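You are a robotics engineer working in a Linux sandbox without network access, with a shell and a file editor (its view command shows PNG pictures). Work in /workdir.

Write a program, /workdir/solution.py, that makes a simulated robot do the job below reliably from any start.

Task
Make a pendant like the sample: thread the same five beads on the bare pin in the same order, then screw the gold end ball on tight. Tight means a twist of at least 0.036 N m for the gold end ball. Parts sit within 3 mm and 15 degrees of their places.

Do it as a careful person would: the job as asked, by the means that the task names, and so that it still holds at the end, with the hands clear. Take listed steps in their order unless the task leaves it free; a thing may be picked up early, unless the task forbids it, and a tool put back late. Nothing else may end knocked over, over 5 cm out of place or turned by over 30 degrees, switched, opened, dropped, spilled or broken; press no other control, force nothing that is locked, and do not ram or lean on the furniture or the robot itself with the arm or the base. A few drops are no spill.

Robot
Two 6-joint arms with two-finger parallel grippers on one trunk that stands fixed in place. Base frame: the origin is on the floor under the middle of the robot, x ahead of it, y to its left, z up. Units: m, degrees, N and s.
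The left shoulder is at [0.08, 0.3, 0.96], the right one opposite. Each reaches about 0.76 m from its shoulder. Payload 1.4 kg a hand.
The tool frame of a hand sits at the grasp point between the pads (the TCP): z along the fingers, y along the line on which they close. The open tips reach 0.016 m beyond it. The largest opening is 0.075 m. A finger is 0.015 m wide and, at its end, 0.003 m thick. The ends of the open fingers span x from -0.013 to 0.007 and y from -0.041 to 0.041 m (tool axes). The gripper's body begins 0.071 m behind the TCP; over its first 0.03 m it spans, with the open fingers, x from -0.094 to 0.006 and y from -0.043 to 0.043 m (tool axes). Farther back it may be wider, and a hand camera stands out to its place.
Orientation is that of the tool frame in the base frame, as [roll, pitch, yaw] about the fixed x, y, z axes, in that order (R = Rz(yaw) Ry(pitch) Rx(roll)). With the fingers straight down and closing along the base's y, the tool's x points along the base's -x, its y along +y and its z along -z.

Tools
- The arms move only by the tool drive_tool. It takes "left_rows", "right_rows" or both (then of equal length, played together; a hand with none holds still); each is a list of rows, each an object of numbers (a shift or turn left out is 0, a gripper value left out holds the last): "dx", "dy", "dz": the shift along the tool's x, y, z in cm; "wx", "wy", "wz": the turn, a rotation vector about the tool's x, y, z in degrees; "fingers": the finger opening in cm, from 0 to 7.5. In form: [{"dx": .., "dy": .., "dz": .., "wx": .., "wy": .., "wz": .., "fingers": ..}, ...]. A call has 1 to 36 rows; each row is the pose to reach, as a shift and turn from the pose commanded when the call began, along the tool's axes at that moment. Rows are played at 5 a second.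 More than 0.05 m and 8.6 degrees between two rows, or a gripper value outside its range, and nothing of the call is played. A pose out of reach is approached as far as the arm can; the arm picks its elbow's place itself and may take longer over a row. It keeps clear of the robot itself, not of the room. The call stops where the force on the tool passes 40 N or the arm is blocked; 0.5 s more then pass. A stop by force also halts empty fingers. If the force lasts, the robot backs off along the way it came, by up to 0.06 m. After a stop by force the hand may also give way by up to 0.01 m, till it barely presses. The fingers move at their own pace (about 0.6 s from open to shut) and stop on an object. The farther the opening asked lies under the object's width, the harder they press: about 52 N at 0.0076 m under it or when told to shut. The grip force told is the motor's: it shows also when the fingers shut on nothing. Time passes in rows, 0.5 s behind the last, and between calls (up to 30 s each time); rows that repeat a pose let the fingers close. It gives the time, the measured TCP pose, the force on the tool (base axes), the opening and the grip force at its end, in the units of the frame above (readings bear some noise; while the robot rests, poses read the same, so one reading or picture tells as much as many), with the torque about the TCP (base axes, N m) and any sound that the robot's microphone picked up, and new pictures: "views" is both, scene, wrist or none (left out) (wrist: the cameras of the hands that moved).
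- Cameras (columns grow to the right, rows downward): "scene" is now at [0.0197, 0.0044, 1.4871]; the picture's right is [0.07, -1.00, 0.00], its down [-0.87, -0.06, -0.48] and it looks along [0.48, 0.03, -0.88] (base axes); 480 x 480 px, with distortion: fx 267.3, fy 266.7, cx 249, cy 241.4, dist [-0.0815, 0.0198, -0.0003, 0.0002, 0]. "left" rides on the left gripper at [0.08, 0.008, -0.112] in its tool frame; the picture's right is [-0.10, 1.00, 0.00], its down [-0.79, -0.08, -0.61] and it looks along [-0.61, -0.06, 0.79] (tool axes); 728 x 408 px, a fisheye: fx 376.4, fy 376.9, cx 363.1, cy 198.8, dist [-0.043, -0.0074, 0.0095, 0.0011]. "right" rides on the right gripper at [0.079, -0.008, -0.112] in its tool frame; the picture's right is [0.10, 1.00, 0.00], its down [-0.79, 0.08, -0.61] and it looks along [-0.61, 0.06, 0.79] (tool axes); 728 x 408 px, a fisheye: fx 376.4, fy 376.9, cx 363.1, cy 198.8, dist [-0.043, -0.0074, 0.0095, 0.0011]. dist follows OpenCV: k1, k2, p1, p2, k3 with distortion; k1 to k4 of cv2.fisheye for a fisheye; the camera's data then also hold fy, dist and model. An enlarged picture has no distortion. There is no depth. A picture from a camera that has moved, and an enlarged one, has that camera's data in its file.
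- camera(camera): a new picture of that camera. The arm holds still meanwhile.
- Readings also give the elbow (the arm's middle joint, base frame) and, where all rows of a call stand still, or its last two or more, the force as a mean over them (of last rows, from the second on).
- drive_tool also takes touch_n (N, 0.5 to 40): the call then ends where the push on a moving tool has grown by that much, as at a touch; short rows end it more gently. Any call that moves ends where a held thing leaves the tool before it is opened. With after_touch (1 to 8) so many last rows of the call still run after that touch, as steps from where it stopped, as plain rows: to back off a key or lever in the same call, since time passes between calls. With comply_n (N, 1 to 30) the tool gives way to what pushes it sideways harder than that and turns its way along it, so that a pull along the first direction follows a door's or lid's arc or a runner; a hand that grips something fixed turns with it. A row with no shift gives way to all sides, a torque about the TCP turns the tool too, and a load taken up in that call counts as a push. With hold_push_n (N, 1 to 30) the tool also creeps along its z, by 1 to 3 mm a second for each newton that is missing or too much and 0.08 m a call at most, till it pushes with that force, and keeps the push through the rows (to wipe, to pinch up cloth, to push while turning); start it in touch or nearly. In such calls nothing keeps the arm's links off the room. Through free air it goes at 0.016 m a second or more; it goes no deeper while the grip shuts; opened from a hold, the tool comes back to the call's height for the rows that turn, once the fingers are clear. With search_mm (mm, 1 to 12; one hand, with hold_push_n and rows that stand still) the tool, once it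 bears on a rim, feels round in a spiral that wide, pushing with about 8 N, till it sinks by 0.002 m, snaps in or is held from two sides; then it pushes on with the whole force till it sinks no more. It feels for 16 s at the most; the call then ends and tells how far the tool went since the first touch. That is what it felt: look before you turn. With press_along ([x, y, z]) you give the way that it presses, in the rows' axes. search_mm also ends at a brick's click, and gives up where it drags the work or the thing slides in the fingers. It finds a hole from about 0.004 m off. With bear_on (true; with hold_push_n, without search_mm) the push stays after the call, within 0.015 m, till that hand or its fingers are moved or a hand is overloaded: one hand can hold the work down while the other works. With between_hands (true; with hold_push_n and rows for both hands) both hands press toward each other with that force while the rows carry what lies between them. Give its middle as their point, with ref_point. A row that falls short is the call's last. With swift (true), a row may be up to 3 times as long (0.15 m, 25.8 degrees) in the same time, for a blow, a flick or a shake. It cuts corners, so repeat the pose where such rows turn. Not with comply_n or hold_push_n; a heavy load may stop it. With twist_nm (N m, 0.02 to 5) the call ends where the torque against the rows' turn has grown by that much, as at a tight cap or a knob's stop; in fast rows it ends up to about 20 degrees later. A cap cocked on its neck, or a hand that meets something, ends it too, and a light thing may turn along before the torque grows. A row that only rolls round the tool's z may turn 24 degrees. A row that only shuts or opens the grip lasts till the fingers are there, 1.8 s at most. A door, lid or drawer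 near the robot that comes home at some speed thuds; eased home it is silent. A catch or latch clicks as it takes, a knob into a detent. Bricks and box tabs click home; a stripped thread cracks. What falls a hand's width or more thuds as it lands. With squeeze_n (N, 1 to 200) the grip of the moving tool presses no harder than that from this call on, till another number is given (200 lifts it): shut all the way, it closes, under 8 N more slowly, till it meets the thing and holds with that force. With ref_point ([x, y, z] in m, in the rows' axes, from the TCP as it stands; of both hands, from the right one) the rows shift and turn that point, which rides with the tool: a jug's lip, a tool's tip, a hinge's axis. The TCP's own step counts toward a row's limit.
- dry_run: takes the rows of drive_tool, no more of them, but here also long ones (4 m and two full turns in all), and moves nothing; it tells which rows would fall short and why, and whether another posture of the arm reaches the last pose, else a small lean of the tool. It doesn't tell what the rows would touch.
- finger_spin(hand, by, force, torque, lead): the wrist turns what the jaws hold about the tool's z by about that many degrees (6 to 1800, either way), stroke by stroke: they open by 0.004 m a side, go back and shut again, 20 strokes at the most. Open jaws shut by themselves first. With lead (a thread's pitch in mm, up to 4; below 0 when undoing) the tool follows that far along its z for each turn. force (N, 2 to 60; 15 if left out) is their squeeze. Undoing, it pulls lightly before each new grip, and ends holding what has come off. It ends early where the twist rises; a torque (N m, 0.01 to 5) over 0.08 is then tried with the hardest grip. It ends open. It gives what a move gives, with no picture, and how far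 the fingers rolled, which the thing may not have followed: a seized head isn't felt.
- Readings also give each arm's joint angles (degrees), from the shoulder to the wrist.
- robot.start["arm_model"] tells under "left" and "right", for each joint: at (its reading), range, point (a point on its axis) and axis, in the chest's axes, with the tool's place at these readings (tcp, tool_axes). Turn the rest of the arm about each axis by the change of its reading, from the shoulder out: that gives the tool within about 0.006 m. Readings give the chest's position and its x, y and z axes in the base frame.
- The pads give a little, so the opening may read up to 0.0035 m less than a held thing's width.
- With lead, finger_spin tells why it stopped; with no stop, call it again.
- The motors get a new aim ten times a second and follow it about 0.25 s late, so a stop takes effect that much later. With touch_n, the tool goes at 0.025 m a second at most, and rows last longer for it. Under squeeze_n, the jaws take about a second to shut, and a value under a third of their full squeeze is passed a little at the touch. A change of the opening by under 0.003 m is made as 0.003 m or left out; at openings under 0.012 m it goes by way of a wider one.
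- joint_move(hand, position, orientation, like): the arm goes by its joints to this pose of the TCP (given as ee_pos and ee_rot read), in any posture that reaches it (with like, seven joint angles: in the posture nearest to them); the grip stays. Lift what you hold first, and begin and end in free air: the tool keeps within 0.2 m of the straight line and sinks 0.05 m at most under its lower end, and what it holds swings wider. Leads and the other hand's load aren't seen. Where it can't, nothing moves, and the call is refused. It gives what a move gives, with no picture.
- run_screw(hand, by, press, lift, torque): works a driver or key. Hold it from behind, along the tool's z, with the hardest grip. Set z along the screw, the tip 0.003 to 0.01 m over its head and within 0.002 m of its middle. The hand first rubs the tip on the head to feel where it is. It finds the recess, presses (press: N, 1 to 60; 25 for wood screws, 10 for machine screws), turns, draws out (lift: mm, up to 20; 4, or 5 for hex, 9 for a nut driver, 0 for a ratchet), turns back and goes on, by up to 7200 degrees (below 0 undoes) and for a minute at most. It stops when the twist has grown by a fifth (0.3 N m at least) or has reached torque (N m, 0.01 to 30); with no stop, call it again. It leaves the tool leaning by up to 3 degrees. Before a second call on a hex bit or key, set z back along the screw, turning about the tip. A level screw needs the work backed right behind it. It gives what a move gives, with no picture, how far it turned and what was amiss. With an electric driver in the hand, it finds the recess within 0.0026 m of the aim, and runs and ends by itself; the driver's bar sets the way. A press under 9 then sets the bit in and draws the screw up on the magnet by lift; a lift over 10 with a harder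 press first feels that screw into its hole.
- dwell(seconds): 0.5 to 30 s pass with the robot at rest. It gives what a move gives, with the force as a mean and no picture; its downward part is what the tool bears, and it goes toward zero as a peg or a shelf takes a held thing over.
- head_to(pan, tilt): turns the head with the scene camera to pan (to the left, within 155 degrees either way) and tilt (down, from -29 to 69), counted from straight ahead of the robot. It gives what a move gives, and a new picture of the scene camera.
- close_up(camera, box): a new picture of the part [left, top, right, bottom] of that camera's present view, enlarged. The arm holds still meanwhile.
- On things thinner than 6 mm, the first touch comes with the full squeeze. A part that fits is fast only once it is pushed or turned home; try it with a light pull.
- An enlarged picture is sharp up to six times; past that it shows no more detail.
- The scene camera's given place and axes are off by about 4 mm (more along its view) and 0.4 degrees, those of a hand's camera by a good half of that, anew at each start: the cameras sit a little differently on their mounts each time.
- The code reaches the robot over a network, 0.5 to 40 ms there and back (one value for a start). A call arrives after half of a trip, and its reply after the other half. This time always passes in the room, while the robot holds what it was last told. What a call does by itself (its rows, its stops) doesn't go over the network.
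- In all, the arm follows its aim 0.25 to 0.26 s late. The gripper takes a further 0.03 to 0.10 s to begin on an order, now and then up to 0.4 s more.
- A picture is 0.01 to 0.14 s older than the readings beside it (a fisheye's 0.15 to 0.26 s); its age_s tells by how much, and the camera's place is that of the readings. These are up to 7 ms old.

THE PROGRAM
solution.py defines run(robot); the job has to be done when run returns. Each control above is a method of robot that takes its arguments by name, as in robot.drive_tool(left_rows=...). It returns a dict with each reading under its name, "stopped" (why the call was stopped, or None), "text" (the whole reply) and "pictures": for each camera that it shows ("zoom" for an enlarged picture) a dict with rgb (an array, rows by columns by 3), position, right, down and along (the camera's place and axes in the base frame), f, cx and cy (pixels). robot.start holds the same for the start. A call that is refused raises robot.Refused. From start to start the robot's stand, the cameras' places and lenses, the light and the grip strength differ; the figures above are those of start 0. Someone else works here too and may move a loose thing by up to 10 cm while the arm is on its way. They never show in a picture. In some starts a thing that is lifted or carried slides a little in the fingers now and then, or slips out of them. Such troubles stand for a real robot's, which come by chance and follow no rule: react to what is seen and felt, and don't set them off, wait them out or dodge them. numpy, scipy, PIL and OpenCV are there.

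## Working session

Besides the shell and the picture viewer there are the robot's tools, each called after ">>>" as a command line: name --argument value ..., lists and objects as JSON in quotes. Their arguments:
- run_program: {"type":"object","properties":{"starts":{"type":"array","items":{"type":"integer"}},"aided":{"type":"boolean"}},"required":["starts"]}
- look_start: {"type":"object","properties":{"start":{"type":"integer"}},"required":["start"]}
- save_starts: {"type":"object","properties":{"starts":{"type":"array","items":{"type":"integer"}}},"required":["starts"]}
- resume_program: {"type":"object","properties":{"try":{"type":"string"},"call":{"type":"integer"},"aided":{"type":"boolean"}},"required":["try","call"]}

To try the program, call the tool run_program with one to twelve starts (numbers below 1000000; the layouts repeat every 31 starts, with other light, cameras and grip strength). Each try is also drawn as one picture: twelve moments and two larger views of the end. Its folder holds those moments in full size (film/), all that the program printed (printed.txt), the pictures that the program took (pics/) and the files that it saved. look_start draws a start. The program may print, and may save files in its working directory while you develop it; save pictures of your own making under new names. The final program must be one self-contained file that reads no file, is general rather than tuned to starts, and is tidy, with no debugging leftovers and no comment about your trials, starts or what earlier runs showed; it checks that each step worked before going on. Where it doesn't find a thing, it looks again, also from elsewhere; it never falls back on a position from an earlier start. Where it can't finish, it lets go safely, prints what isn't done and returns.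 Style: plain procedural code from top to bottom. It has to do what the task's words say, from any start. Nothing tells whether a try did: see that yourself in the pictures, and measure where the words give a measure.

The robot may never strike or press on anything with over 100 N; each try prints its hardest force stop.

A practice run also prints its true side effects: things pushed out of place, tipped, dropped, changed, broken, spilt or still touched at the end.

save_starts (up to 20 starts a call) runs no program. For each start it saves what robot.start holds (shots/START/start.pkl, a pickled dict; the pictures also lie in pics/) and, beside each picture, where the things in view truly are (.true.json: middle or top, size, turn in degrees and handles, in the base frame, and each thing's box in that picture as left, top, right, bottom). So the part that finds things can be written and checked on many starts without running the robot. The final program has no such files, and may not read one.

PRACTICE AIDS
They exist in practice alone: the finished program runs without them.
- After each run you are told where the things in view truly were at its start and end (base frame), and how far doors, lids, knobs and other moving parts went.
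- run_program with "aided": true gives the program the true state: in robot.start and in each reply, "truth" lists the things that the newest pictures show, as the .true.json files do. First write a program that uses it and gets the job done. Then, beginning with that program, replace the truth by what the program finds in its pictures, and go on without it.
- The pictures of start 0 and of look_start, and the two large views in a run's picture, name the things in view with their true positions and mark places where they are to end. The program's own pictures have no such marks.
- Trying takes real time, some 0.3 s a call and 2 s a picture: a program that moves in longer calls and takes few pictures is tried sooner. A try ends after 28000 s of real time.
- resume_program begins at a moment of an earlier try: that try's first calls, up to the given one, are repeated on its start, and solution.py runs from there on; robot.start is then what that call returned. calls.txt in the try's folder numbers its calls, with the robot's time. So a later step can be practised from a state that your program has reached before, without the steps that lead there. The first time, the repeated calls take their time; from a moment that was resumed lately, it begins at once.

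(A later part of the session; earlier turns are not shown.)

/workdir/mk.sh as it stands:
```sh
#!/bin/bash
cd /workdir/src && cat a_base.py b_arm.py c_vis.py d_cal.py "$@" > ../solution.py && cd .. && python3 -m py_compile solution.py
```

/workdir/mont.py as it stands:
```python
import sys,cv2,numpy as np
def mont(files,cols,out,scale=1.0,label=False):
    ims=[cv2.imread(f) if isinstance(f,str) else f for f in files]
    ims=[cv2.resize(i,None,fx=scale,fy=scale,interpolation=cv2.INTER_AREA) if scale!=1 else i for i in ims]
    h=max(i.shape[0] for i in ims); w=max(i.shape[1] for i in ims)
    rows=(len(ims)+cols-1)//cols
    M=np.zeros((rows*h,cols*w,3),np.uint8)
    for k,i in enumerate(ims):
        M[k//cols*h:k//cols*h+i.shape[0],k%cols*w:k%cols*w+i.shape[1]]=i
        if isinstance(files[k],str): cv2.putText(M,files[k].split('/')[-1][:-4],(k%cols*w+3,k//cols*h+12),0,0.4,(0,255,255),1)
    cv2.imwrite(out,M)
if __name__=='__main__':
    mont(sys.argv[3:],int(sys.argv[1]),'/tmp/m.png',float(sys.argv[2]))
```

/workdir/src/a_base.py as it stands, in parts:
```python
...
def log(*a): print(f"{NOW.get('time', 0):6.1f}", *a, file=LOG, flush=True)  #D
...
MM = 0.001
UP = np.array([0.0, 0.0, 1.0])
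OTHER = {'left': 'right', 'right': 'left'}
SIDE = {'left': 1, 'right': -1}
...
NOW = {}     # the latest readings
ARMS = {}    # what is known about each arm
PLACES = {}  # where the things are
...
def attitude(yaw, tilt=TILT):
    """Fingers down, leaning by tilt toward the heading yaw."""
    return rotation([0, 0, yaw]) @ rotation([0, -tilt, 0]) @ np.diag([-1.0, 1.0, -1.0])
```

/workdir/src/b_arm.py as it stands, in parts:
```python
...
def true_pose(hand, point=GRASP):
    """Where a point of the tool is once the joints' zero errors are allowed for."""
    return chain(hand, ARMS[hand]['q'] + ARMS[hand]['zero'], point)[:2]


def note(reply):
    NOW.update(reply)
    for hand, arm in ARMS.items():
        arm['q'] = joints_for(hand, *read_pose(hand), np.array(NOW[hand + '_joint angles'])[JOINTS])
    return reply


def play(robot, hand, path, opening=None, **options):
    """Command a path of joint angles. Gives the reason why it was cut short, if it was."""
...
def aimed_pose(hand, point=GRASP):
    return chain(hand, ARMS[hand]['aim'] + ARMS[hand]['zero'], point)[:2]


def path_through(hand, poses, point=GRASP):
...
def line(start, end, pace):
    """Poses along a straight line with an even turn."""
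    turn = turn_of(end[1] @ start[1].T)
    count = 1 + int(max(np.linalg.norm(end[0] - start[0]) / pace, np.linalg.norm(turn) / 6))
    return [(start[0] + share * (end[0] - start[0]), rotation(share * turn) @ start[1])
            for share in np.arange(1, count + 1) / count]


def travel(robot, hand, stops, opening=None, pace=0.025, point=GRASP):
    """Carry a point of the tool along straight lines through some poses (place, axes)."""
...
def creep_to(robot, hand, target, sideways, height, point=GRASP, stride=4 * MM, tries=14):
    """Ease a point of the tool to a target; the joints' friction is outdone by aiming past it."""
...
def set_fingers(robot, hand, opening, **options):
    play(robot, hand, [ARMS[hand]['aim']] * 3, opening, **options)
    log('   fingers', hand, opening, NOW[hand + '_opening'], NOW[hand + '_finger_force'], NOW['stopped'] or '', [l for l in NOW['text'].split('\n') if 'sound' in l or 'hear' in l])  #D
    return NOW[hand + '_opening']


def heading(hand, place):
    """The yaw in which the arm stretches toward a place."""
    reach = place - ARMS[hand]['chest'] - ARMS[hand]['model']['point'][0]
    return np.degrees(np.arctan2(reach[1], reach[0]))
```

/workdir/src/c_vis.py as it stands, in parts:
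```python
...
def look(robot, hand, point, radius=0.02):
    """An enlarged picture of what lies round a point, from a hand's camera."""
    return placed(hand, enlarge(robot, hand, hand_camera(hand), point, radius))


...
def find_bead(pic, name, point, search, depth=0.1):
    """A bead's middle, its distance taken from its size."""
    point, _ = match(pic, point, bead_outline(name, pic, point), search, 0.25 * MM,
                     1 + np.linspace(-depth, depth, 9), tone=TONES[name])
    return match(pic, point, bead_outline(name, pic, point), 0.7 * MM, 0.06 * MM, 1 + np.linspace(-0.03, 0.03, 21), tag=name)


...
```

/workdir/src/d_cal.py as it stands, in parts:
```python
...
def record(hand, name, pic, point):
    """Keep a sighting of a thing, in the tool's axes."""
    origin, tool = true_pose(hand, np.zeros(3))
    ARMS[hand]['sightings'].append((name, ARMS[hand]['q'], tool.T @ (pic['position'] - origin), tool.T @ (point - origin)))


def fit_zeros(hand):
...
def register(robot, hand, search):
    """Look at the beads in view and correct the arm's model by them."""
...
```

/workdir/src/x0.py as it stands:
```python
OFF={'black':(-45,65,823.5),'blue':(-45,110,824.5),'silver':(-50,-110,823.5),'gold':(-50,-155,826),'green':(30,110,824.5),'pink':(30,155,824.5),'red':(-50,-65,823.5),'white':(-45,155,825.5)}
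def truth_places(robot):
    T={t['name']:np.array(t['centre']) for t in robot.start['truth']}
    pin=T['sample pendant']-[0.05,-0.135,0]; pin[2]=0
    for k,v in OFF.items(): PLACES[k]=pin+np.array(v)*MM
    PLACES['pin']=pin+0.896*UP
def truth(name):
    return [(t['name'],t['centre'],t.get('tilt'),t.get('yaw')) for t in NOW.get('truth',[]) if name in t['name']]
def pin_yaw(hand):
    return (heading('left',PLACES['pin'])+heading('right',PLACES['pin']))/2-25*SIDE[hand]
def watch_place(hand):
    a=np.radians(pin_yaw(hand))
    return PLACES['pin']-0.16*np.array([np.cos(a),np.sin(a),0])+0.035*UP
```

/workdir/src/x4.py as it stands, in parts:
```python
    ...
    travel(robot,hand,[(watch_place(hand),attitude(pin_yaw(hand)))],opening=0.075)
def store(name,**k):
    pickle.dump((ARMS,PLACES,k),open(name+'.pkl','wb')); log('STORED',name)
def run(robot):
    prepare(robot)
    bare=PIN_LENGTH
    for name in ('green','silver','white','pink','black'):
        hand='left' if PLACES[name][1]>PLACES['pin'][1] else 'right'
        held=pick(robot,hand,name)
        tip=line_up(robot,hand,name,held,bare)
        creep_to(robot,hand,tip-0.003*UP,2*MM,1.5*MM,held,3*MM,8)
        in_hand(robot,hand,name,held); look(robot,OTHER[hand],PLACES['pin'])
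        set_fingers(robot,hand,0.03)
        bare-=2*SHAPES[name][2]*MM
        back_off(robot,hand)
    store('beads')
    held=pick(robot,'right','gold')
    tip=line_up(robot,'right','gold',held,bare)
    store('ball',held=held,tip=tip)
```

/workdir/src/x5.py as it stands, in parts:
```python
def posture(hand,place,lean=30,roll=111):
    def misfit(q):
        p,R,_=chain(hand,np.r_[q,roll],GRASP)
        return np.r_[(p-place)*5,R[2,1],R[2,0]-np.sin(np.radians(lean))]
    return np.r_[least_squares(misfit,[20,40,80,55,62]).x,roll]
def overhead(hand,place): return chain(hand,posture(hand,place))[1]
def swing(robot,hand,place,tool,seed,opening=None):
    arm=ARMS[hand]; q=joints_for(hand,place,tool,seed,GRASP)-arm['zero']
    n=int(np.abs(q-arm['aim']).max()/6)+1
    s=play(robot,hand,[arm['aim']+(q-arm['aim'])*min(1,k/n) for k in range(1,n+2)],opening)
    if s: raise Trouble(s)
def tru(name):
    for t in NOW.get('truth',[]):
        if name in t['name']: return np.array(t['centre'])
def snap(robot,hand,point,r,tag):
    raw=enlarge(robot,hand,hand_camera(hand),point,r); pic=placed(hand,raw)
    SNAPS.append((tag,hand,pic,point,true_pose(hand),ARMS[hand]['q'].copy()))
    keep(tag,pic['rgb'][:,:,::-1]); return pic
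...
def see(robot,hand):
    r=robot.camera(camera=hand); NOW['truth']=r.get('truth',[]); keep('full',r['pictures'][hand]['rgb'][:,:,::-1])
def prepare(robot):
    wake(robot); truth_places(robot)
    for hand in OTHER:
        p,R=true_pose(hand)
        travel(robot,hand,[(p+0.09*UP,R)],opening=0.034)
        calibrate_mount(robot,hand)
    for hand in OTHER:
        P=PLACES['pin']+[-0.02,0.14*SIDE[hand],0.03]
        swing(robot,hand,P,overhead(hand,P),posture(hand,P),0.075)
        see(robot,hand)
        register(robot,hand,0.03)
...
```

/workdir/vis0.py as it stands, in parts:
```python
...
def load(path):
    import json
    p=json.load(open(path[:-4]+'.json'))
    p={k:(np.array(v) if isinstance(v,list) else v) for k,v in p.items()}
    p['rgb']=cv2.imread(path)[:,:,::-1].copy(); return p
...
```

View /tmp/m.png

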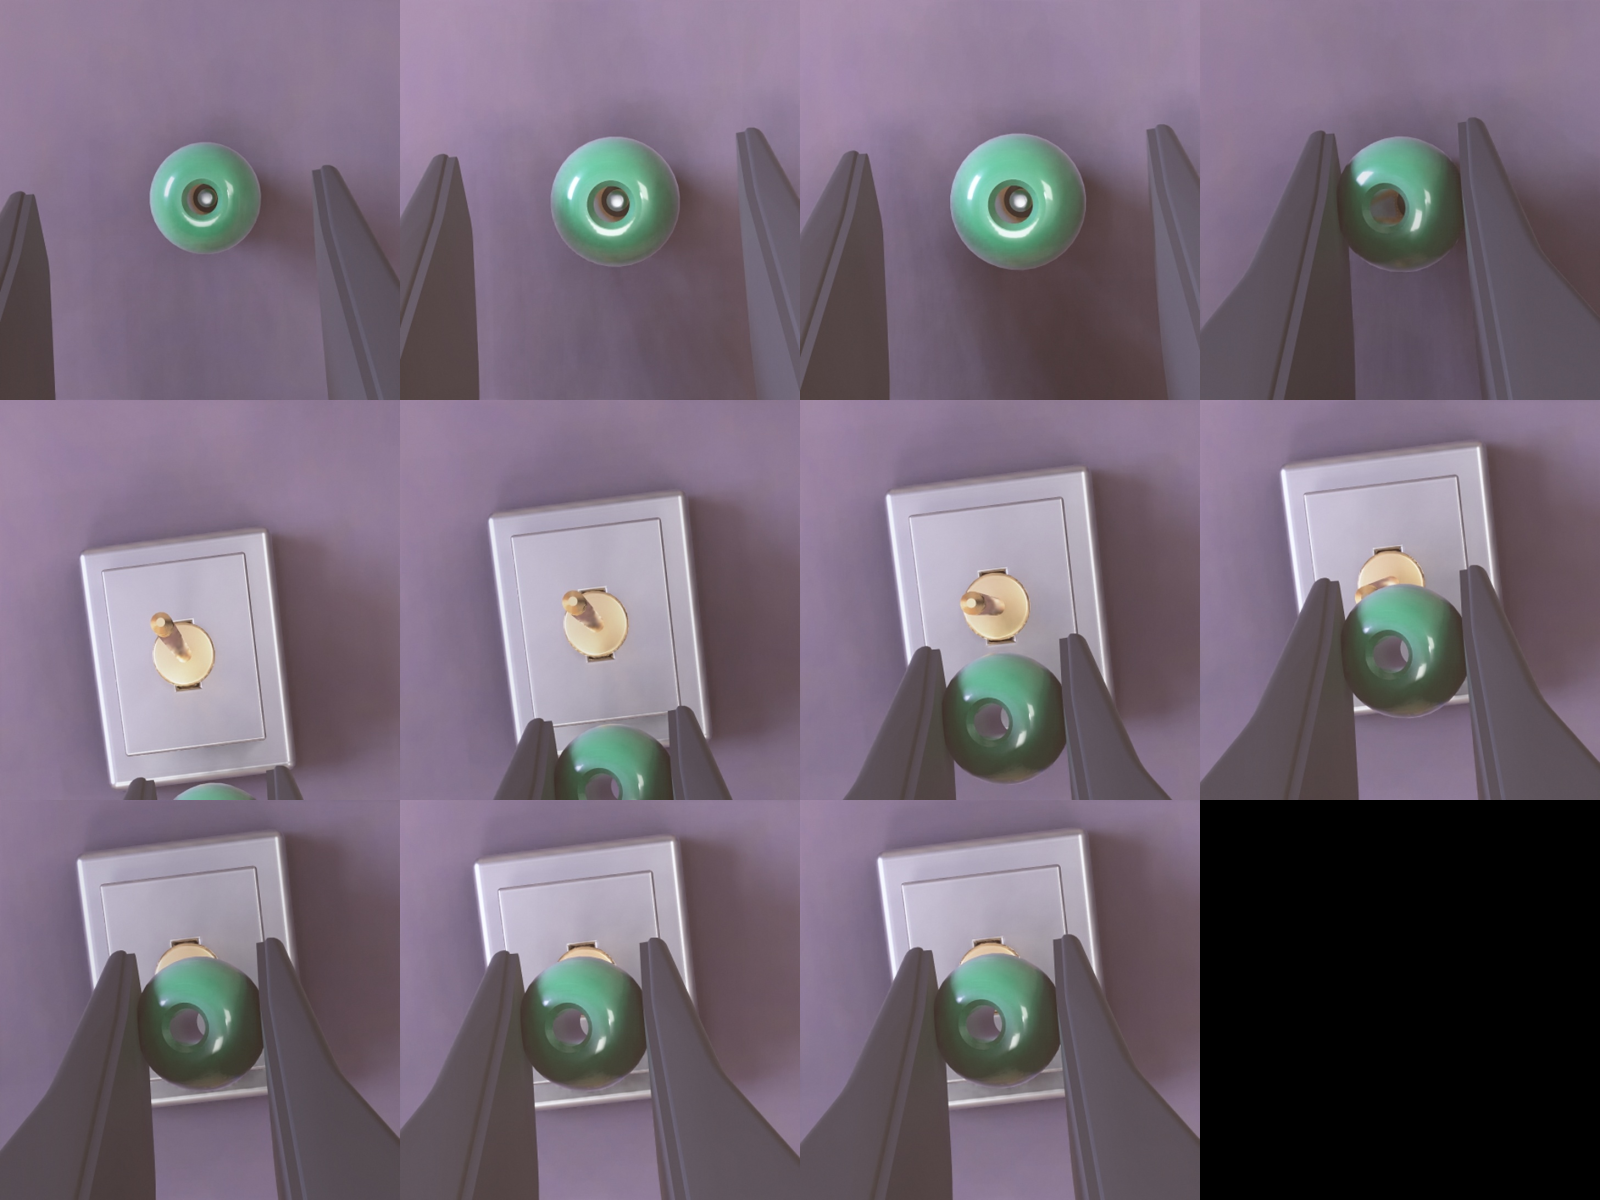

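```bash
cd /workdir
python3 - <<'E'
s=open('/workdir/src/x5.py').read()
s=s[:s.index('def run')]
s=s.replace('lean=30,roll=111','lean=25,roll=-112').replace('[20,40,80,55,62]','[40,40,80,55,115]')
s=s.replace("""    for hand in OTHER:
        P=PLACES['pin']+[-0.02,0.14*SIDE[hand],0.03]
        swing(robot,hand,P,overhead(hand,P),posture(hand,P),0.075)
        see(robot,hand)
        register(robot,hand,0.03)
""","")
open('/workdir/src/x5.py','w').write(s)
open('/workdir/src/x6.py','w').write('''
def store(name,**k):
    pickle.dump((ARMS,PLACES,k),open(name+'.pkl','wb')); log('STORED',name)
def by_truth(robot,hand,name,target,tol=0.6):
    for k in range(8):
        see(robot,hand); miss=target-tru(name)
        log('  truth miss',miss/MM,NOW[hand+'_wrist_force'])
        if np.abs(miss[:2]).max()<tol*MM and abs(miss[2])<1.5*MM: return
        creep_to(robot,hand,true_pose(hand)[0]+miss*0.8,0.5*MM,1*MM,tries=3)
def run(robot):
    prepare(robot)
    hand='right'; name='gold'
    P=PLACES['pin']+[-0.05,-0.10,0.04]
    swing(robot,hand,P,overhead(hand,P),posture(hand,P),0.075)
    see(robot,hand); register(robot,hand,0.03)
    bead=PLACES[name]; tool=overhead(hand,bead)
    travel(robot,hand,[(np.r_[bead[:2],0.92],tool),(bead+0.025*UP,tool)],opening=0.03)
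    see(robot,hand)
    for dz in (0.008,0,0):
        b,sc=find_bead(snap(robot,hand,bead,0.02,'bead'),name,bead,8*MM,0.04)
        log('bead',(b-bead)/MM,sc)
        creep_to(robot,hand,np.r_[b[:2],bead[2]+dz],0.5*MM,1.2*MM,tries=6,stride=0.01)
    snap(robot,hand,bead,0.02,'bead')
    set_fingers(robot,hand,0,squeeze_n=10)
    snap(robot,hand,bead,0.02,'held')
    p,R=aimed_pose(hand); pin=PLACES['pin']; tool2=overhead(hand,pin)
    travel(robot,hand,[(p+0.03*UP,R),(np.r_[p[:2],0.925],R),(pin+0.025*UP,tool2)])
    by_truth(robot,hand,name,pin+0.012*UP)
    store('hover')
    for k in range(7):
        p,R=aimed_pose(hand); travel(robot,hand,[(p-0.002*UP,R)],pace=0.001)
        see(robot,hand); log('down',k,(tru(name)-pin)/MM,(true_pose(hand)[0]-pin)/MM,NOW[hand+'_wrist_force'])
    snap(robot,hand,pin,0.02,'on')
    store('on')
    set_fingers(robot,hand,0.03)
    robot.dwell(seconds=2)
    see(robot,hand); log('released',(tru(name)-pin)/MM)
    snap(robot,hand,pin,0.02,'on')
    store('released')
''')
E
./mk.sh x0.py x5.py x6.py
```

```text
(no output)
```

>>> run_program --starts '[7]' --aided true

```text
start 7: the program ran to its end; ended at 60 s after 68 calls; force stops 0; side effects: none; picture: runs/021_start7/film.png
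truly, at the start (base frame, m): green glass bead middle [0.555, 0.11, 0.824], turned -90.0 degrees; fluted silver bead middle [0.475, -0.11, 0.823], turned -90.0 degrees; white pearl bead middle [0.48, 0.155, 0.825], turned -90.0 degrees; pink glass bead middle [0.555, 0.155, 0.824], turned -90.0 degrees; black glass bead middle [0.48, 0.065, 0.823], turned -90.0 degrees; gold end ball middle [0.475, -0.155, 0.826], turned -90.0 degrees; blue glass bead middle [0.48, 0.11, 0.824], turned -90.0 degrees; sample pendant middle [0.575, -0.135, 0.861], turned -90.0 degrees; red glass bead middle [0.475, -0.065, 0.823], turned -90.0 degrees; packing drawer middle [0.603, 0.25, 0.699], slid to 0.0 (shut 0.0, open 0.28); bare pendant pin middle [0.525, 0.0, 0.857], turned -90.0 degrees; bead board middle [0.525, 0.0, 0.816], turned -90.0 degrees; terminal enter key middle [0.701, -0.174, 0.827], slid to -0.0 (shut 0.0, open 0.002); terminal zero key middle [0.701, -0.15, 0.827], slid to -0.0 (shut 0.0, open 0.002); terminal clear key middle [0.701, -0.126, 0.827], slid to -0.0 (shut 0.0, open 0.002); terminal eight key middle [0.722, -0.15, 0.827], slid to -0.0 (shut 0.0, open 0.002)
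truly, at the end (base frame, m): green glass bead middle [0.555, 0.11, 0.824], turned -90.0 degrees; fluted silver bead middle [0.475, -0.11, 0.823], turned -90.0 degrees; white pearl bead middle [0.48, 0.155, 0.825], turned -90.0 degrees; pink glass bead middle [0.555, 0.155, 0.824], turned -90.0 degrees; black glass bead middle [0.48, 0.065, 0.823], turned -90.0 degrees; gold end ball middle [0.525, 0.0, 0.898], turned -81.0 degrees; bare pendant pin middle [0.525, 0.0, 0.857], turned -91.0 degrees; bead board middle [0.525, 0.0, 0.816], turned -90.0 degrees; red glass bead middle [0.475, -0.065, 0.823], turned -90.0 degrees; blue glass bead middle [0.48, 0.11, 0.824], turned -90.0 degrees; sample pendant middle [0.575, -0.135, 0.861], turned -90.0 degrees; terminal clear key middle [0.701, -0.126, 0.827], slid to -0.0 (shut 0.0, open 0.002); pink gift card middle [0.73, -0.035, 0.8], turned -2.0 degrees; terminal zero key middle [0.701, -0.15, 0.827], slid to -0.0 (shut 0.0, open 0.002); terminal seven key middle [0.722, -0.126, 0.827], slid to -0.0 (shut 0.0, open 0.002); guarantee card middle [0.75, 0.048, 0.8], turned -90.0 degrees
truly, parts that move: packing drawer slides from 0 (shut) to 280 (open) mm: 0 at the start, 0 to 0 on the way, 0 at the end; terminal enter key slides from 0 (shut) to 2 (open) mm: -0 at the start, -0 to -0 on the way, -0 at the end; terminal zero key slides from 0 (shut) to 2 (open) mm: -0 at the start, -0 to -0 on the way, -0 at the end; terminal clear key slides from 0 (shut) to 2 (open) mm: -0 at the start, -0 to -0 on the way, -0 at the end; terminal eight key slides from 0 (shut) to 2 (open) mm: -0 at the start, -0 to -0 on the way, -0 at the end; terminal seven key slides from 0 (shut) to 2 (open) mm: -0 at the start, -0 to -0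 on the way, -0 at the end; terminal nine key slides from 0 (shut) to 2 (open) mm: -0 at the start, -0 to -0 on the way, -0 at the end
```

```bash
cd /workdir; grep -v 'creep' runs/021_start7/dbg.txt | cut -c1-150; python3 - <<'E'
import glob,cv2
from mont import mont
d='runs/021_start7/'
fs=sorted(glob.glob(d+'d*_on.jpg')+glob.glob(d+'d*_held.jpg')+glob.glob(d+'d*_bead.jpg')+glob.glob(d+'d*_gold.jpg')[-1:])
mont([cv2.resize(cv2.imread(f),(350,350),interpolation=cv2.INTER_AREA) for f in fs],4,'/tmp/m.png')
E
tail -5 runs/021_start7/calls.txt | cut -c1-200
```

```text
   1.6 mount left [ 0.37  1.42 -0.02] 1.0019726617528952 [-0.12 33.93  0.3 ]
   3.5 mount right [-4.54 -1.05  1.51] 0.976570362757437 [ -0.17 -35.84   0.28]
   8.4 zeros right [ 0.38 -0.8   0.98 -1.1  -0.65 -3.43] [0.2 1.8 5.7]
   8.4 zeros right [ 0.36 -0.79  1.   -1.14 -0.68 -3.43] [0.2 1.9 5.9]
  11.7 bead [ 1.68  1.75 -1.36] 0.7566384673118591
  19.6 bead [ 1.9   2.89 -1.41] 0.7604512572288513
  25.9 bead [ 1.35  4.18 -1.78] 0.47539255023002625
  34.1    fingers right 0 0.0132 8.2  []
  37.4   truth miss [ -1.   3. -13.] [-4.3, -3.9, -0.6]
  41.1   truth miss [-1.  0. -3.] [0.3, 0.5, 0.8]
  44.4   truth miss [1. 0. 2.] [1.7, 2.2, 0.3]
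  46.4   truth miss [-0.  0.  0.] [-1.4, -1.7, -1.6]
  46.4 STORED hover
  47.8 down 0 [ 0.  0. 12.] [-1.35  0.99 16.46] [-1.0, -0.8, -0.1]
  49.2 down 1 [ 0.  0. 10.] [-1.36  1.59 14.26] [-0.3, -0.4, -1.0]
  50.6 down 2 [-1.  0.  6.] [-1.88  1.15 10.74] [0.3, -0.1, 0.9]
  52.0 down 3 [-1.  0.  4.] [-1.99  1.55  9.14] [0.8, 0.6, -0.3]
  53.4 down 4 [0. 0. 2.] [-1.79  1.75  7.54] [2.0, 0.9, 0.6]
  54.8 down 5 [0. 1. 2.] [-1.79  1.85  7.34] [1.3, 1.5, 0.9]
  56.2 down 6 [1. 0. 2.] [-0.33  1.42  6.98] [1.6, 0.9, 0.8]
  56.2 STORED on
  57.7    fingers right 0.03 0.0302 0.0  []
  57.7 released [0. 0. 2.]
  57.7 STORED released
64 56.3 s close_up
65 57.7 s drive_tool
66 60.2 s dwell
67 60.2 s camera
68 60.3 s close_up
```

View /tmp/m.png

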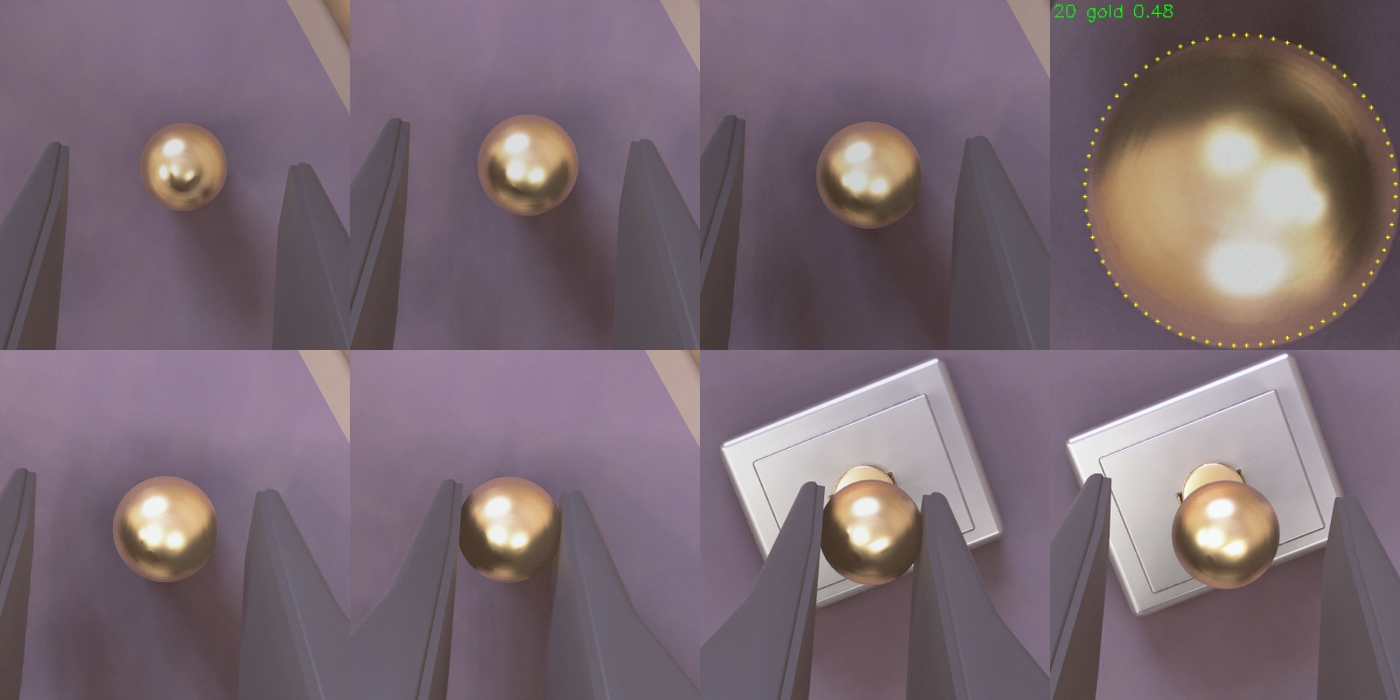

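```bash
cd /workdir; cat > src/x7.py <<'E'
def restore(robot,path):
    a,p,k=pickle.load(open(path,'rb')); ARMS.update(a); PLACES.update(p); NOW.update(robot.start); 
    return k
def state(robot,hand):
    see(robot,hand)
    return [(t['name'][:4],((np.array(t['centre'])-PLACES['pin'])/MM).round().tolist(),t.get('yaw'),t.get('tilt')) for t in NOW['truth'] if 'gold' in t['name'] or 'bare' in t['name']]
def run(robot):
    restore(robot,'/workdir/runs/021_start7/released.pkl')
    note(robot.dwell(seconds=0.5))
    hand='right'; ball=PLACES['pin']+0.002*UP; PLACES['gold']=ball
    p,R=aimed_pose(hand); travel(robot,hand,[(p+0.05*UP,R)])
    az=heading(hand,ball)
    P=ball+0.04*UP-0.03*attitude(az)[:,2]
    swing(robot,hand,P,attitude(az),np.array([30,40,80,55,90,0.]),0.034)
    ARMS[hand]['sightings']=[]
    register(robot,hand,0.02)
    for dy,up in ((0,0.012),(40,0.012),(-40,0.012),(0,0.005)):
        travel(robot,hand,[(ball+up*UP,attitude(az+dy))])
        pic=look(robot,hand,ball); b,sc=find_bead(pic,'gold',ball,12*MM)
        log('ball',dy,(b-ball)/MM,sc); record(hand,'gold',pic,b); fit_zeros(hand)
    store('side')
    for k in range(12):
        travel(robot,hand,[(ball,attitude(az+40))],opening=0.026)
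        creep_to(robot,hand,ball,1*MM,1.5*MM,tries=4)
        if k<2: snap(robot,hand,ball,0.02,'open')
        set_fingers(robot,hand,0,squeeze_n=10)
        if k<2: snap(robot,hand,ball,0.02,'shut')
        log('before',k,state(robot,hand),(true_pose(hand)[0]-ball)/MM,NOW[hand+'_wrist_force'],NOW[hand+'_moment'])
        for dy in (0,-40):
            travel(robot,hand,[(ball-0.001*UP,attitude(az+dy))])
            log('  at',dy,state(robot,hand),(true_pose(hand)[0]-ball)/MM,NOW[hand+'_wrist_force'],NOW[hand+'_moment'])
        if k<2: snap(robot,hand,ball,0.02,'end')
        set_fingers(robot,hand,0.026)
        log('after',k,state(robot,hand))
        store(f'stroke{k}')
E
python3 - <<'E'
s=open('/workdir/src/x6.py').read(); open('/workdir/src/x6b.py','w').write(s[:s.index('def run')])
E
./mk.sh x0.py x5.py x6b.py x7.py
```

```text
(no output)
```

>>> resume_program --try "021_start7" --call 68 --aided true

```text
start 7: the program ran to its end; ended at 252 s after 163 calls; force stops 0; side effects: none; picture: runs/022_start7/film.png
truly, at the start (base frame, m): green glass bead middle [0.555, 0.11, 0.824], turned -90.0 degrees; fluted silver bead middle [0.475, -0.11, 0.823], turned -90.0 degrees; white pearl bead middle [0.48, 0.155, 0.825], turned -90.0 degrees; pink glass bead middle [0.555, 0.155, 0.824], turned -90.0 degrees; black glass bead middle [0.48, 0.065, 0.823], turned -90.0 degrees; gold end ball middle [0.475, -0.155, 0.826], turned -90.0 degrees; blue glass bead middle [0.48, 0.11, 0.824], turned -90.0 degrees; sample pendant middle [0.575, -0.135, 0.861], turned -90.0 degrees; red glass bead middle [0.475, -0.065, 0.823], turned -90.0 degrees; packing drawer middle [0.603, 0.25, 0.699], slid to 0.0 (shut 0.0, open 0.28);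 bare pendant pin middle [0.525, 0.0, 0.857], turned -90.0 degrees; bead board middle [0.525, 0.0, 0.816], turned -90.0 degrees; terminal enter key middle [0.701, -0.174, 0.827], slid to -0.0 (shut 0.0, open 0.002); terminal zero key middle [0.701, -0.15, 0.827], slid to -0.0 (shut 0.0, open 0.002); terminal clear key middle [0.701, -0.126, 0.827], slid to -0.0 (shut 0.0, open 0.002); terminal eight key middle [0.722, -0.15, 0.827], slid to -0.0 (shut 0.0, open 0.002)
truly, at the end (base frame, m): green glass bead middle [0.555, 0.11, 0.824], turned -90.0 degrees; fluted silver bead middle [0.475, -0.11, 0.823], turned -90.0 degrees; white pearl bead middle [0.48, 0.155, 0.825], turned -90.0 degrees; pink glass bead middle [0.555, 0.155, 0.824], turned -90.0 degrees; black glass bead middle [0.48, 0.065, 0.823], turned -90.0 degrees; gold end ball middle [0.525, 0.0, 0.896], turned 63.0 degrees; bare pendant pin middle [0.525, 0.0, 0.857], turned -90.0 degrees; bead board middle [0.525, 0.0, 0.816], turned -90.0 degrees; red glass bead middle [0.475, -0.065, 0.823], turned -90.0 degrees; blue glass bead middle [0.48, 0.11, 0.824], turned -90.0 degrees; sample pendant middle [0.575, -0.135, 0.861], turned -90.0 degrees; terminal clear key middle [0.701, -0.126, 0.827], slid to -0.0 (shut 0.0, open 0.002); pink gift card middle [0.73, -0.035, 0.8], turned -2.0 degrees; terminal zero key middle [0.701, -0.15, 0.827], slid to -0.0 (shut 0.0, open 0.002); terminal seven key middle [0.722, -0.126, 0.827], slid to -0.0 (shut 0.0, open 0.002); guarantee card middle [0.75, 0.048, 0.8], turned -90.0 degrees
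truly, parts that move: packing drawer slides from 0 (shut) to 280 (open) mm: 0 at the start, 0 to 0 on the way, 0 at the end; terminal enter key slides from 0 (shut) to 2 (open) mm: -0 at the start, -0 to -0 on the way, -0 at the end; terminal zero key slides from 0 (shut) to 2 (open) mm: -0 at the start, -0 to -0 on the way, -0 at the end; terminal clear key slides from 0 (shut) to 2 (open) mm: -0 at the start, -0 to -0 on the way, -0 at the end; terminal eight key slides from 0 (shut) to 2 (open) mm: -0 at the start, -0 to -0 on the way, -0 at the end; terminal seven key slides from 0 (shut) to 2 (open) mm: -0 at the start, -0 to -0 on the way, -0 at the end
```

```bash
cd /workdir; grep -v 'creep\|STORED' runs/022_start7/dbg.txt | cut -c1-220
```

```text
  67.3 zeros right [ 0.63 -0.94  1.55 -1.73 -0.45 -3.86] [0.3 0.4 0.5 0.1 0.5]
  67.3 zeros right [ 0.53 -0.89  1.75 -2.06 -0.7  -3.9 ] [0.3 0.4 0.4 0.2 0.5]
  70.0 ball 0 [ 1.09  1.56 -1.49] 0.38897961378097534
  70.0 zeros right [ 0.47 -0.85  1.58 -1.86 -0.79 -3.96] [0.3 0.4 0.4 0.1 0.7 0.5]
  72.3 ball 40 [ 1.9   4.11 -0.39] 0.4215342402458191
  72.3 zeros right [ 0.44 -0.74  1.41 -1.69 -0.8  -3.66] [0.6 0.6 0.5 0.4 0.6 0.8 1.6]
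  76.1 ball -40 [0.25 2.31 0.42] 0.4341222643852234
  76.1 zeros right [ 0.32 -0.92  1.69 -1.79 -0.99 -3.62] [0.7 0.6 0.5 0.4 1.  0.9 1.5 1.6]
  78.4 ball 0 [ 2.18  1.96 -0.95] 0.38779568672180176
  78.4 zeros right [ 0.29 -1.07  1.98 -1.99 -1.03 -3.63] [0.8 0.5 0.5 0.4 1.1 1.1 1.4 1.4 0.6]
  86.0    fingers right 0 0.0134 5.8  []
  86.0 before 0 [('gold', [0.0, 0.0, 2.0], -81.0, 0), ('bare', [0.0, 0.0, -39.0], -90.0, 0)] [-1.04 -0.97 -4.58] [-3.3, -2.0, 0.4] [0.0, -0.04, -0.02]
  88.3   at 0 [('gold', [3.0, 0.0, 2.0], -119.0, 2), ('bare', [1.0, 0.0, -39.0], -90.0, 2)] [-0.44  0.68 -4.8 ] [2.1, 1.6, 0.4] [-0.03, -0.02, 0.01]
  90.5   at -40 [('gold', [-1.0, -3.0, 5.0], -159.0, 3), ('bare', [0.0, -1.0, -36.0], -91.0, 2)] [-3.08 -1.18 -0.81] [-3.7, -2.9, -0.6] [0.03, 0.01, 0.06]
  91.9    fingers right 0.026 0.0264 0.0  []
  91.9 after 0 [('gold', [0.0, 0.0, 2.0], -158.0, 0), ('bare', [0.0, 0.0, -39.0], -90.0, 0)]
 101.2    fingers right 0 0.0131 13.3  []
 101.2 before 1 [('gold', [0.0, 0.0, 2.0], -158.0, 0), ('bare', [0.0, 0.0, -39.0], -90.0, 0)] [-0.12 -0.36 -3.82] [-4.1, -1.4, -0.5] [0.01, -0.05, -0.01]
 103.5   at 0 [('gold', [2.0, 0.0, 2.0], 163.0, 2), ('bare', [1.0, 0.0, -39.0], -90.0, 2)] [ 0.48  0.91 -3.95] [1.1, 0.0, 0.2] [0.0, -0.02, 0.04]
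 105.7   at -40 [('gold', [0.0, -3.0, 7.0], 122.0, 2), ('bare', [0.0, -1.0, -33.0], -92.0, 2)] [-1.61 -1.27  2.44] [-2.6, -2.8, -0.9] [0.05, 0.0, 0.02]
 107.2    fingers right 0.026 0.0261 0.0  []
 107.2 after 1 [('gold', [0.0, 0.0, 2.0], 124.0, 0), ('bare', [0.0, 0.0, -39.0], -90.0, 0)]
 116.0    fingers right 0 0.0131 11.5  []
 116.0 before 2 [('gold', [2.0, 0.0, 2.0], 124.0, 1), ('bare', [1.0, 0.0, -39.0], -90.0, 1)] [1.69 0.81 0.03] [-2.2, -0.1, 0.2] [-0.04, -0.01, -0.02]
 118.2   at 0 [('gold', [2.0, 0.0, 2.0], 86.0, 2), ('bare', [1.0, 0.0, -39.0], -90.0, 2)] [ 1.47  1.73 -0.22] [1.6, 0.9, 0.1] [0.02, -0.04, 0.06]
 120.5   at -40 [('gold', [-1.0, -3.0, 3.0], 46.0, 2), ('bare', [0.0, -1.0, -38.0], -91.0, 2)] [-1.6  -0.96  1.54] [-5.6, -5.8, -1.3] [0.04, 0.02, 0.07]
 121.9    fingers right 0.026 0.0261 0.1  []
 121.9 after 2 [('gold', [0.0, 0.0, 2.0], 47.0, 0), ('bare', [0.0, 0.0, -39.0], -90.0, 0)]
 131.0    fingers right 0 0.0128 13.1  []
 131.0 before 3 [('gold', [1.0, 0.0, 2.0], 47.0, 1), ('bare', [0.0, 0.0, -39.0], -90.0, 1)] [ 0.97  0.43 -0.31] [-0.8, 0.2, 0.6] [-0.05, 0.02, 0.02]
 133.2   at 0 [('gold', [3.0, 0.0, 2.0], 8.0, 2), ('bare', [1.0, 0.0, -39.0], -90.0, 2)] [ 1.36  1.52 -1.12] [3.0, 1.5, 0.4] [-0.02, 0.02, 0.06]
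 135.4   at -40 [('gold', [-1.0, -3.0, 2.0], -32.0, 2), ('bare', [0.0, -1.0, -38.0], -91.0, 2)] [-1.08 -1.04  1.13] [-3.4, -2.7, -1.4] [0.06, 0.02, 0.01]
 136.8    fingers right 0.026 0.0258 0.0  []
 136.8 after 3 [('gold', [0.0, 0.0, 2.0], -30.0, 0), ('bare', [0.0, 0.0, -39.0], -90.0, 0)]
 145.4    fingers right 0 0.013 11.8  []
 145.4 before 4 [('gold', [1.0, 0.0, 2.0], -30.0, 1), ('bare', [0.0, 0.0, -38.0], -90.0, 1)] [ 0.73  0.1  -2.32] [-3.1, -0.9, -0.8] [-0.01, -0.04, -0.01]
 147.6   at 0 [('gold', [2.0, -1.0, 2.0], -70.0, 2), ('bare', [1.0, 0.0, -39.0], -90.0, 2)] [ 0.71  1.01 -2.85] [2.9, 0.9, 0.7] [-0.01, 0.02, 0.05]
 149.8   at -40 [('gold', [-2.0, -2.0, 3.0], -111.0, 2), ('bare', [-1.0, -1.0, -37.0], -91.0, 2)] [-2.32 -0.36  0.21] [-1.3, -1.6, -0.3] [0.0, 0.02, 0.02]
 151.2    fingers right 0.026 0.0259 0.0  []
 151.2 after 4 [('gold', [0.0, 0.0, 2.0], -110.0, 0), ('bare', [0.0, 0.0, -39.0], -90.0, 0)]
 160.1    fingers right 0 0.0132 11.4  []
 160.1 before 5 [('gold', [0.0, 0.0, 2.0], -110.0, 0), ('bare', [0.0, 0.0, -39.0], -90.0, 0)] [-0.44  0.64 -5.13] [-3.1, -1.2, -0.3] [-0.04, -0.04, -0.01]
 162.3   at 0 [('gold', [2.0, -1.0, 2.0], -150.0, 2), ('bare', [1.0, 0.0, -39.0], -90.0, 2)] [ 0.8   1.29 -4.95] [2.5, 1.3, -0.4] [-0.03, -0.01, 0.02]
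 164.5   at -40 [('gold', [-2.0, -2.0, 7.0], 170.0, 2), ('bare', [-1.0, -1.0, -33.0], -91.0, 2)] [-2.31 -0.79  1.33] [-3.7, -3.1, -1.0] [0.04, 0.0, 0.04]
 165.9    fingers right 0.026 0.0262 0.0  []
 165.9 after 5 [('gold', [0.0, 0.0, 1.0], 172.0, 0), ('bare', [0.0, 0.0, -39.0], -90.0, 0)]
 174.9    fingers right 0 0.0132 10.4  []
 174.9 before 6 [('gold', [2.0, 0.0, 1.0], 172.0, 2), ('bare', [1.0, 0.0, -39.0], -90.0, 2)] [2.13 1.14 0.12] [-1.2, -0.5, 0.1] [-0.01, -0.01, 0.02]
 177.2   at 0 [('gold', [2.0, 0.0, 1.0], 133.0, 2), ('bare', [1.0, 0.0, -39.0], -90.0, 2)] [ 1.75  1.88 -0.39] [3.1, 2.5, 1.7] [-0.02, 0.02, 0.08]
 179.4   at -40 [('gold', [-2.0, -2.0, 2.0], 94.0, 3), ('bare', [-1.0, -1.0, -38.0], -90.0, 3)] [-1.71 -1.71  1.24] [-5.7, -6.4, -1.7] [0.0, -0.05, 0.06]
 180.8    fingers right 0.026 0.0262 0.1  []
 180.8 after 6 [('gold', [0.0, 0.0, 1.0], 94.0, 0), ('bare', [0.0, 0.0, -39.0], -90.0, 0)]
 187.5    fingers right 0 0.0129 9.3  []
 187.5 before 7 [('gold', [1.0, 0.0, 1.0], 94.0, 0), ('bare', [0.0, 0.0, -39.0], -90.0, 0)] [-0.08  0.09  0.71] [-2.6, -1.0, -0.2] [-0.02, -0.04, 0.01]
 189.7   at 0 [('gold', [3.0, 0.0, 1.0], 55.0, 2), ('bare', [1.0, 0.0, -39.0], -90.0, 2)] [1.15 1.76 0.79] [2.7, 1.8, 1.5] [-0.01, 0.03, 0.06]
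 192.0   at -40 [('gold', [-1.0, -3.0, 2.0], 15.0, 2), ('bare', [0.0, -1.0, -38.0], -91.0, 2)] [-1.69 -0.98  2.56] [-5.8, -4.8, -1.6] [0.07, -0.01, 0.09]
 193.4    fingers right 0.026 0.0259 0.1  []
 193.4 after 7 [('gold', [0.0, 0.0, 1.0], 16.0, 0), ('bare', [0.0, 0.0, -39.0], -90.0, 0)]
 201.3    fingers right 0 0.013 11.4  []
 201.3 before 8 [('gold', [1.0, 0.0, 1.0], 16.0, 1), ('bare', [0.0, 0.0, -39.0], -90.0, 1)] [ 0.45 -0.22 -1.23] [-2.0, -1.2, 0.2] [-0.03, -0.01, -0.03]
 203.5   at 0 [('gold', [2.0, 0.0, 1.0], -24.0, 2), ('bare', [1.0, 0.0, -39.0], -90.0, 2)] [ 0.72  1.23 -1.22] [3.2, 1.1, 0.9] [0.02, -0.04, 0.07]
 205.7   at -40 [('gold', [0.0, -2.0, 4.0], -65.0, 2), ('bare', [0.0, -1.0, -36.0], -92.0, 2)] [-0.97 -0.75  2.66] [-2.6, -2.5, -1.5] [0.04, -0.01, 0.03]
 207.1    fingers right 0.026 0.026 0.0  []
 207.1 after 8 [('gold', [0.0, 0.0, 1.0], -63.0, 0), ('bare', [0.0, 0.0, -39.0], -90.0, 0)]
 217.3    fingers right 0 0.0132 11.5  []
 217.3 before 9 [('gold', [1.0, 0.0, 1.0], -63.0, 1), ('bare', [1.0, 0.0, -39.0], -90.0, 1)] [ 0.5   0.19 -2.99] [-2.7, -0.3, 0.0] [-0.05, 0.01, -0.04]
 219.5   at 0 [('gold', [2.0, -1.0, 1.0], -102.0, 2), ('bare', [1.0, 0.0, -39.0], -90.0, 2)] [ 0.29  1.2  -2.87] [1.5, 0.6, 0.3] [-0.02, -0.02, 0.06]
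 221.7   at -40 [('gold', [-1.0, -2.0, 5.0], -142.0, 2), ('bare', [-1.0, -1.0, -34.0], -91.0, 2)] [-2.28 -0.43  2.65] [-2.9, -3.7, -1.0] [-0.01, -0.01, 0.04]
 223.1    fingers right 0.026 0.0262 0.0  []
 223.1 after 9 [('gold', [0.0, 0.0, 1.0], -141.0, 0), ('bare', [0.0, 0.0, -39.0], -90.0, 0)]
 231.2    fingers right 0 0.0131 9.9  []
 231.2 before 10 [('gold', [1.0, 0.0, 1.0], -141.0, 1), ('bare', [1.0, 0.0, -39.0], -90.0, 1)] [ 0.94  0.18 -2.4 ] [-2.1, 0.2, 0.4] [0.0, -0.04, -0.01]
 233.4   at 0 [('gold', [2.0, 0.0, 1.0], -179.0, 2), ('bare', [1.0, 0.0, -39.0], -90.0, 2)] [ 0.42  1.47 -2.54] [3.6, 2.9, 1.9] [0.0, 0.04, 0.02]
 235.6   at -40 [('gold', [-2.0, -2.0, 2.0], 142.0, 3), ('bare', [-1.0, -1.0, -37.0], -90.0, 3)] [-2.83 -0.85  0.49] [-3.7, -2.8, -1.9] [0.03, 0.0, 0.01]
 237.0    fingers right 0.026 0.0261 0.2  []
 237.0 after 10 [('gold', [0.0, 0.0, 1.0], 142.0, 0), ('bare', [0.0, 0.0, -39.0], -90.0, 0)]
 245.9    fingers right 0 0.0128 13.3  []
 245.9 before 11 [('gold', [2.0, 0.0, 1.0], 142.0, 2), ('bare', [1.0, 0.0, -39.0], -90.0, 2)] [1.91 0.85 0.52] [-1.1, -0.3, 0.0] [-0.03, -0.01, -0.01]
 248.1   at 0 [('gold', [3.0, -1.0, 1.0], 103.0, 2), ('bare', [1.0, 0.0, -39.0], -90.0, 2)] [ 1.78  1.43 -0.01] [-0.3, 0.6, 0.6] [-0.03, -0.06, 0.04]
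 250.3   at -40 [('gold', [-1.0, -3.0, 1.0], 62.0, 3), ('bare', [0.0, -1.0, -38.0], -90.0, 3)] [-0.44 -1.32  2.08] [-3.7, -2.8, -1.1] [0.01, 0.02, 0.07]
 251.5    fingers right 0.026 0.0258 0.0  []
 251.5 after 11 [('gold', [0.0, 0.0, 0.0], 63.0, 0), ('bare', [0.0, 0.0, -39.0], -90.0, 0)]
```

```bash
cd /workdir; tail -2 runs/022_start7/calls.txt
python3 - <<'E'
s=open('/workdir/src/x7.py').read(); s=s[:s.index('def run')]
open('/workdir/src/x7b.py','w').write(s)
open('/workdir/src/x8.py','w').write('''
def run(robot):
    restore(robot,'/workdir/runs/022_start7/stroke11.pkl')
    note(robot.dwell(seconds=0.5))
    hand='right'; ball=PLACES['pin']+0.0*UP
    az=heading(hand,ball)
    for k,sq in enumerate((6,6,6,6,6,6,6,10,10,15,20,30,50)):
        travel(robot,hand,[(ball,attitude(az+40))],opening=0.026)
        creep_to(robot,hand,ball,1*MM,2*MM,tries=3)
        set_fingers(robot,hand,0,squeeze_n=sq)
        log('before',k,sq,state(robot,hand),(true_pose(hand)[0]-ball)/MM,NOW[hand+'_wrist_force'],NOW[hand+'_moment'])
        for dy in (20,0,-20,-40):
            R=attitude(az+dy); P=ball-0.006*UP
            poses=line(aimed_pose(hand),(P,R),0.003)
            play(robot,hand,path_through(hand,poses+poses[-1:]*3))
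            snd=[l for l in NOW['text'].split('\\n') if 'sound' in l or 'hear' in l]
            log('  at',dy,state(robot,hand),(true_pose(hand)[0]-ball)/MM,NOW[hand+'_wrist_force'],NOW[hand+'_moment'],NOW[hand+'_finger_force'],snd)
        if k==0: log(NOW['text'])
        set_fingers(robot,hand,0.026)
        log('after',k,state(robot,hand))
        store(f'stroke{k}')
''')
E
./mk.sh x0.py x5.py x6b.py x7b.py x8.py; awk 'END{print $1}' runs/022_start7/calls.txt
```

```text
230 251.5 s drive_tool
231 251.5 s camera
231
```

>>> resume_program --try "022_start7" --call 231 --aided true

```text
start 7: the program ran to its end; ended at 483 s after 199 calls; force stops 0; side effects: none; picture: runs/023_start7/film.png
truly, at the start (base frame, m): green glass bead middle [0.555, 0.11, 0.824], turned -90.0 degrees; fluted silver bead middle [0.475, -0.11, 0.823], turned -90.0 degrees; white pearl bead middle [0.48, 0.155, 0.825], turned -90.0 degrees; pink glass bead middle [0.555, 0.155, 0.824], turned -90.0 degrees; black glass bead middle [0.48, 0.065, 0.823], turned -90.0 degrees; gold end ball middle [0.475, -0.155, 0.826], turned -90.0 degrees; blue glass bead middle [0.48, 0.11, 0.824], turned -90.0 degrees; sample pendant middle [0.575, -0.135, 0.861], turned -90.0 degrees; red glass bead middle [0.475, -0.065, 0.823], turned -90.0 degrees; packing drawer middle [0.603, 0.25, 0.699], slid to 0.0 (shut 0.0, open 0.28); bare pendant pin middle [0.525, 0.0, 0.857], turned -90.0 degrees; bead board middle [0.525, 0.0, 0.816], turned -90.0 degrees; terminal enter key middle [0.701, -0.174, 0.827], slid to -0.0 (shut 0.0, open 0.002); terminal zero key middle [0.701, -0.15, 0.827], slid to -0.0 (shut 0.0, open 0.002); terminal clear key middle [0.701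, -0.126, 0.827], slid to -0.0 (shut 0.0, open 0.002); terminal eight key middle [0.722, -0.15, 0.827], slid to -0.0 (shut 0.0, open 0.002)
truly, at the end (base frame, m): green glass bead middle [0.555, 0.11, 0.824], turned -90.0 degrees; fluted silver bead middle [0.475, -0.11, 0.823], turned -90.0 degrees; white pearl bead middle [0.48, 0.155, 0.825], turned -90.0 degrees; pink glass bead middle [0.555, 0.155, 0.824], turned -90.0 degrees; black glass bead middle [0.48, 0.065, 0.823], turned -90.0 degrees; gold end ball middle [0.525, 0.0, 0.896], turned -81.0 degrees; bare pendant pin middle [0.525, 0.0, 0.857], turned -91.0 degrees; bead board middle [0.525, 0.0, 0.816], turned -90.0 degrees; red glass bead middle [0.475, -0.065, 0.823], turned -90.0 degrees; blue glass bead middle [0.48, 0.11, 0.824], turned -90.0 degrees; sample pendant middle [0.575, -0.135, 0.861], turned -90.0 degrees; terminal clear key middle [0.701, -0.126, 0.827], slid to -0.0 (shut 0.0, open 0.002); pink gift card middle [0.73, -0.035, 0.8], turned -2.0 degrees; terminal zero key middle [0.701, -0.15, 0.827], slid to -0.0 (shut 0.0, open 0.002); terminal seven key middle [0.722, -0.126, 0.827], slid to -0.0 (shut 0.0, open 0.002); guarantee card middle [0.75, 0.048, 0.8], turned -90.0 degrees
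truly, parts that move: packing drawer slides from 0 (shut) to 280 (open) mm: 0 at the start, 0 to 0 on the way, 0 at the end; terminal enter key slides from 0 (shut) to 2 (open) mm: -0 at the start, -0 to -0 on the way, -0 at the end; terminal zero key slides from 0 (shut) to 2 (open) mm: -0 at the start, -0 to -0 on the way, -0 at the end; terminal clear key slides from 0 (shut) to 2 (open) mm: -0 at the start, -0 to -0 on the way, -0 at the end; terminal eight key slides from 0 (shut) to 2 (open) mm: -0 at the start, -0 to -0 on the way, -0 at the end; terminal seven key slides from 0 (shut) to 2 (open) mm: -0 at the start, -0 to -0 on the way, -0 at the end
```

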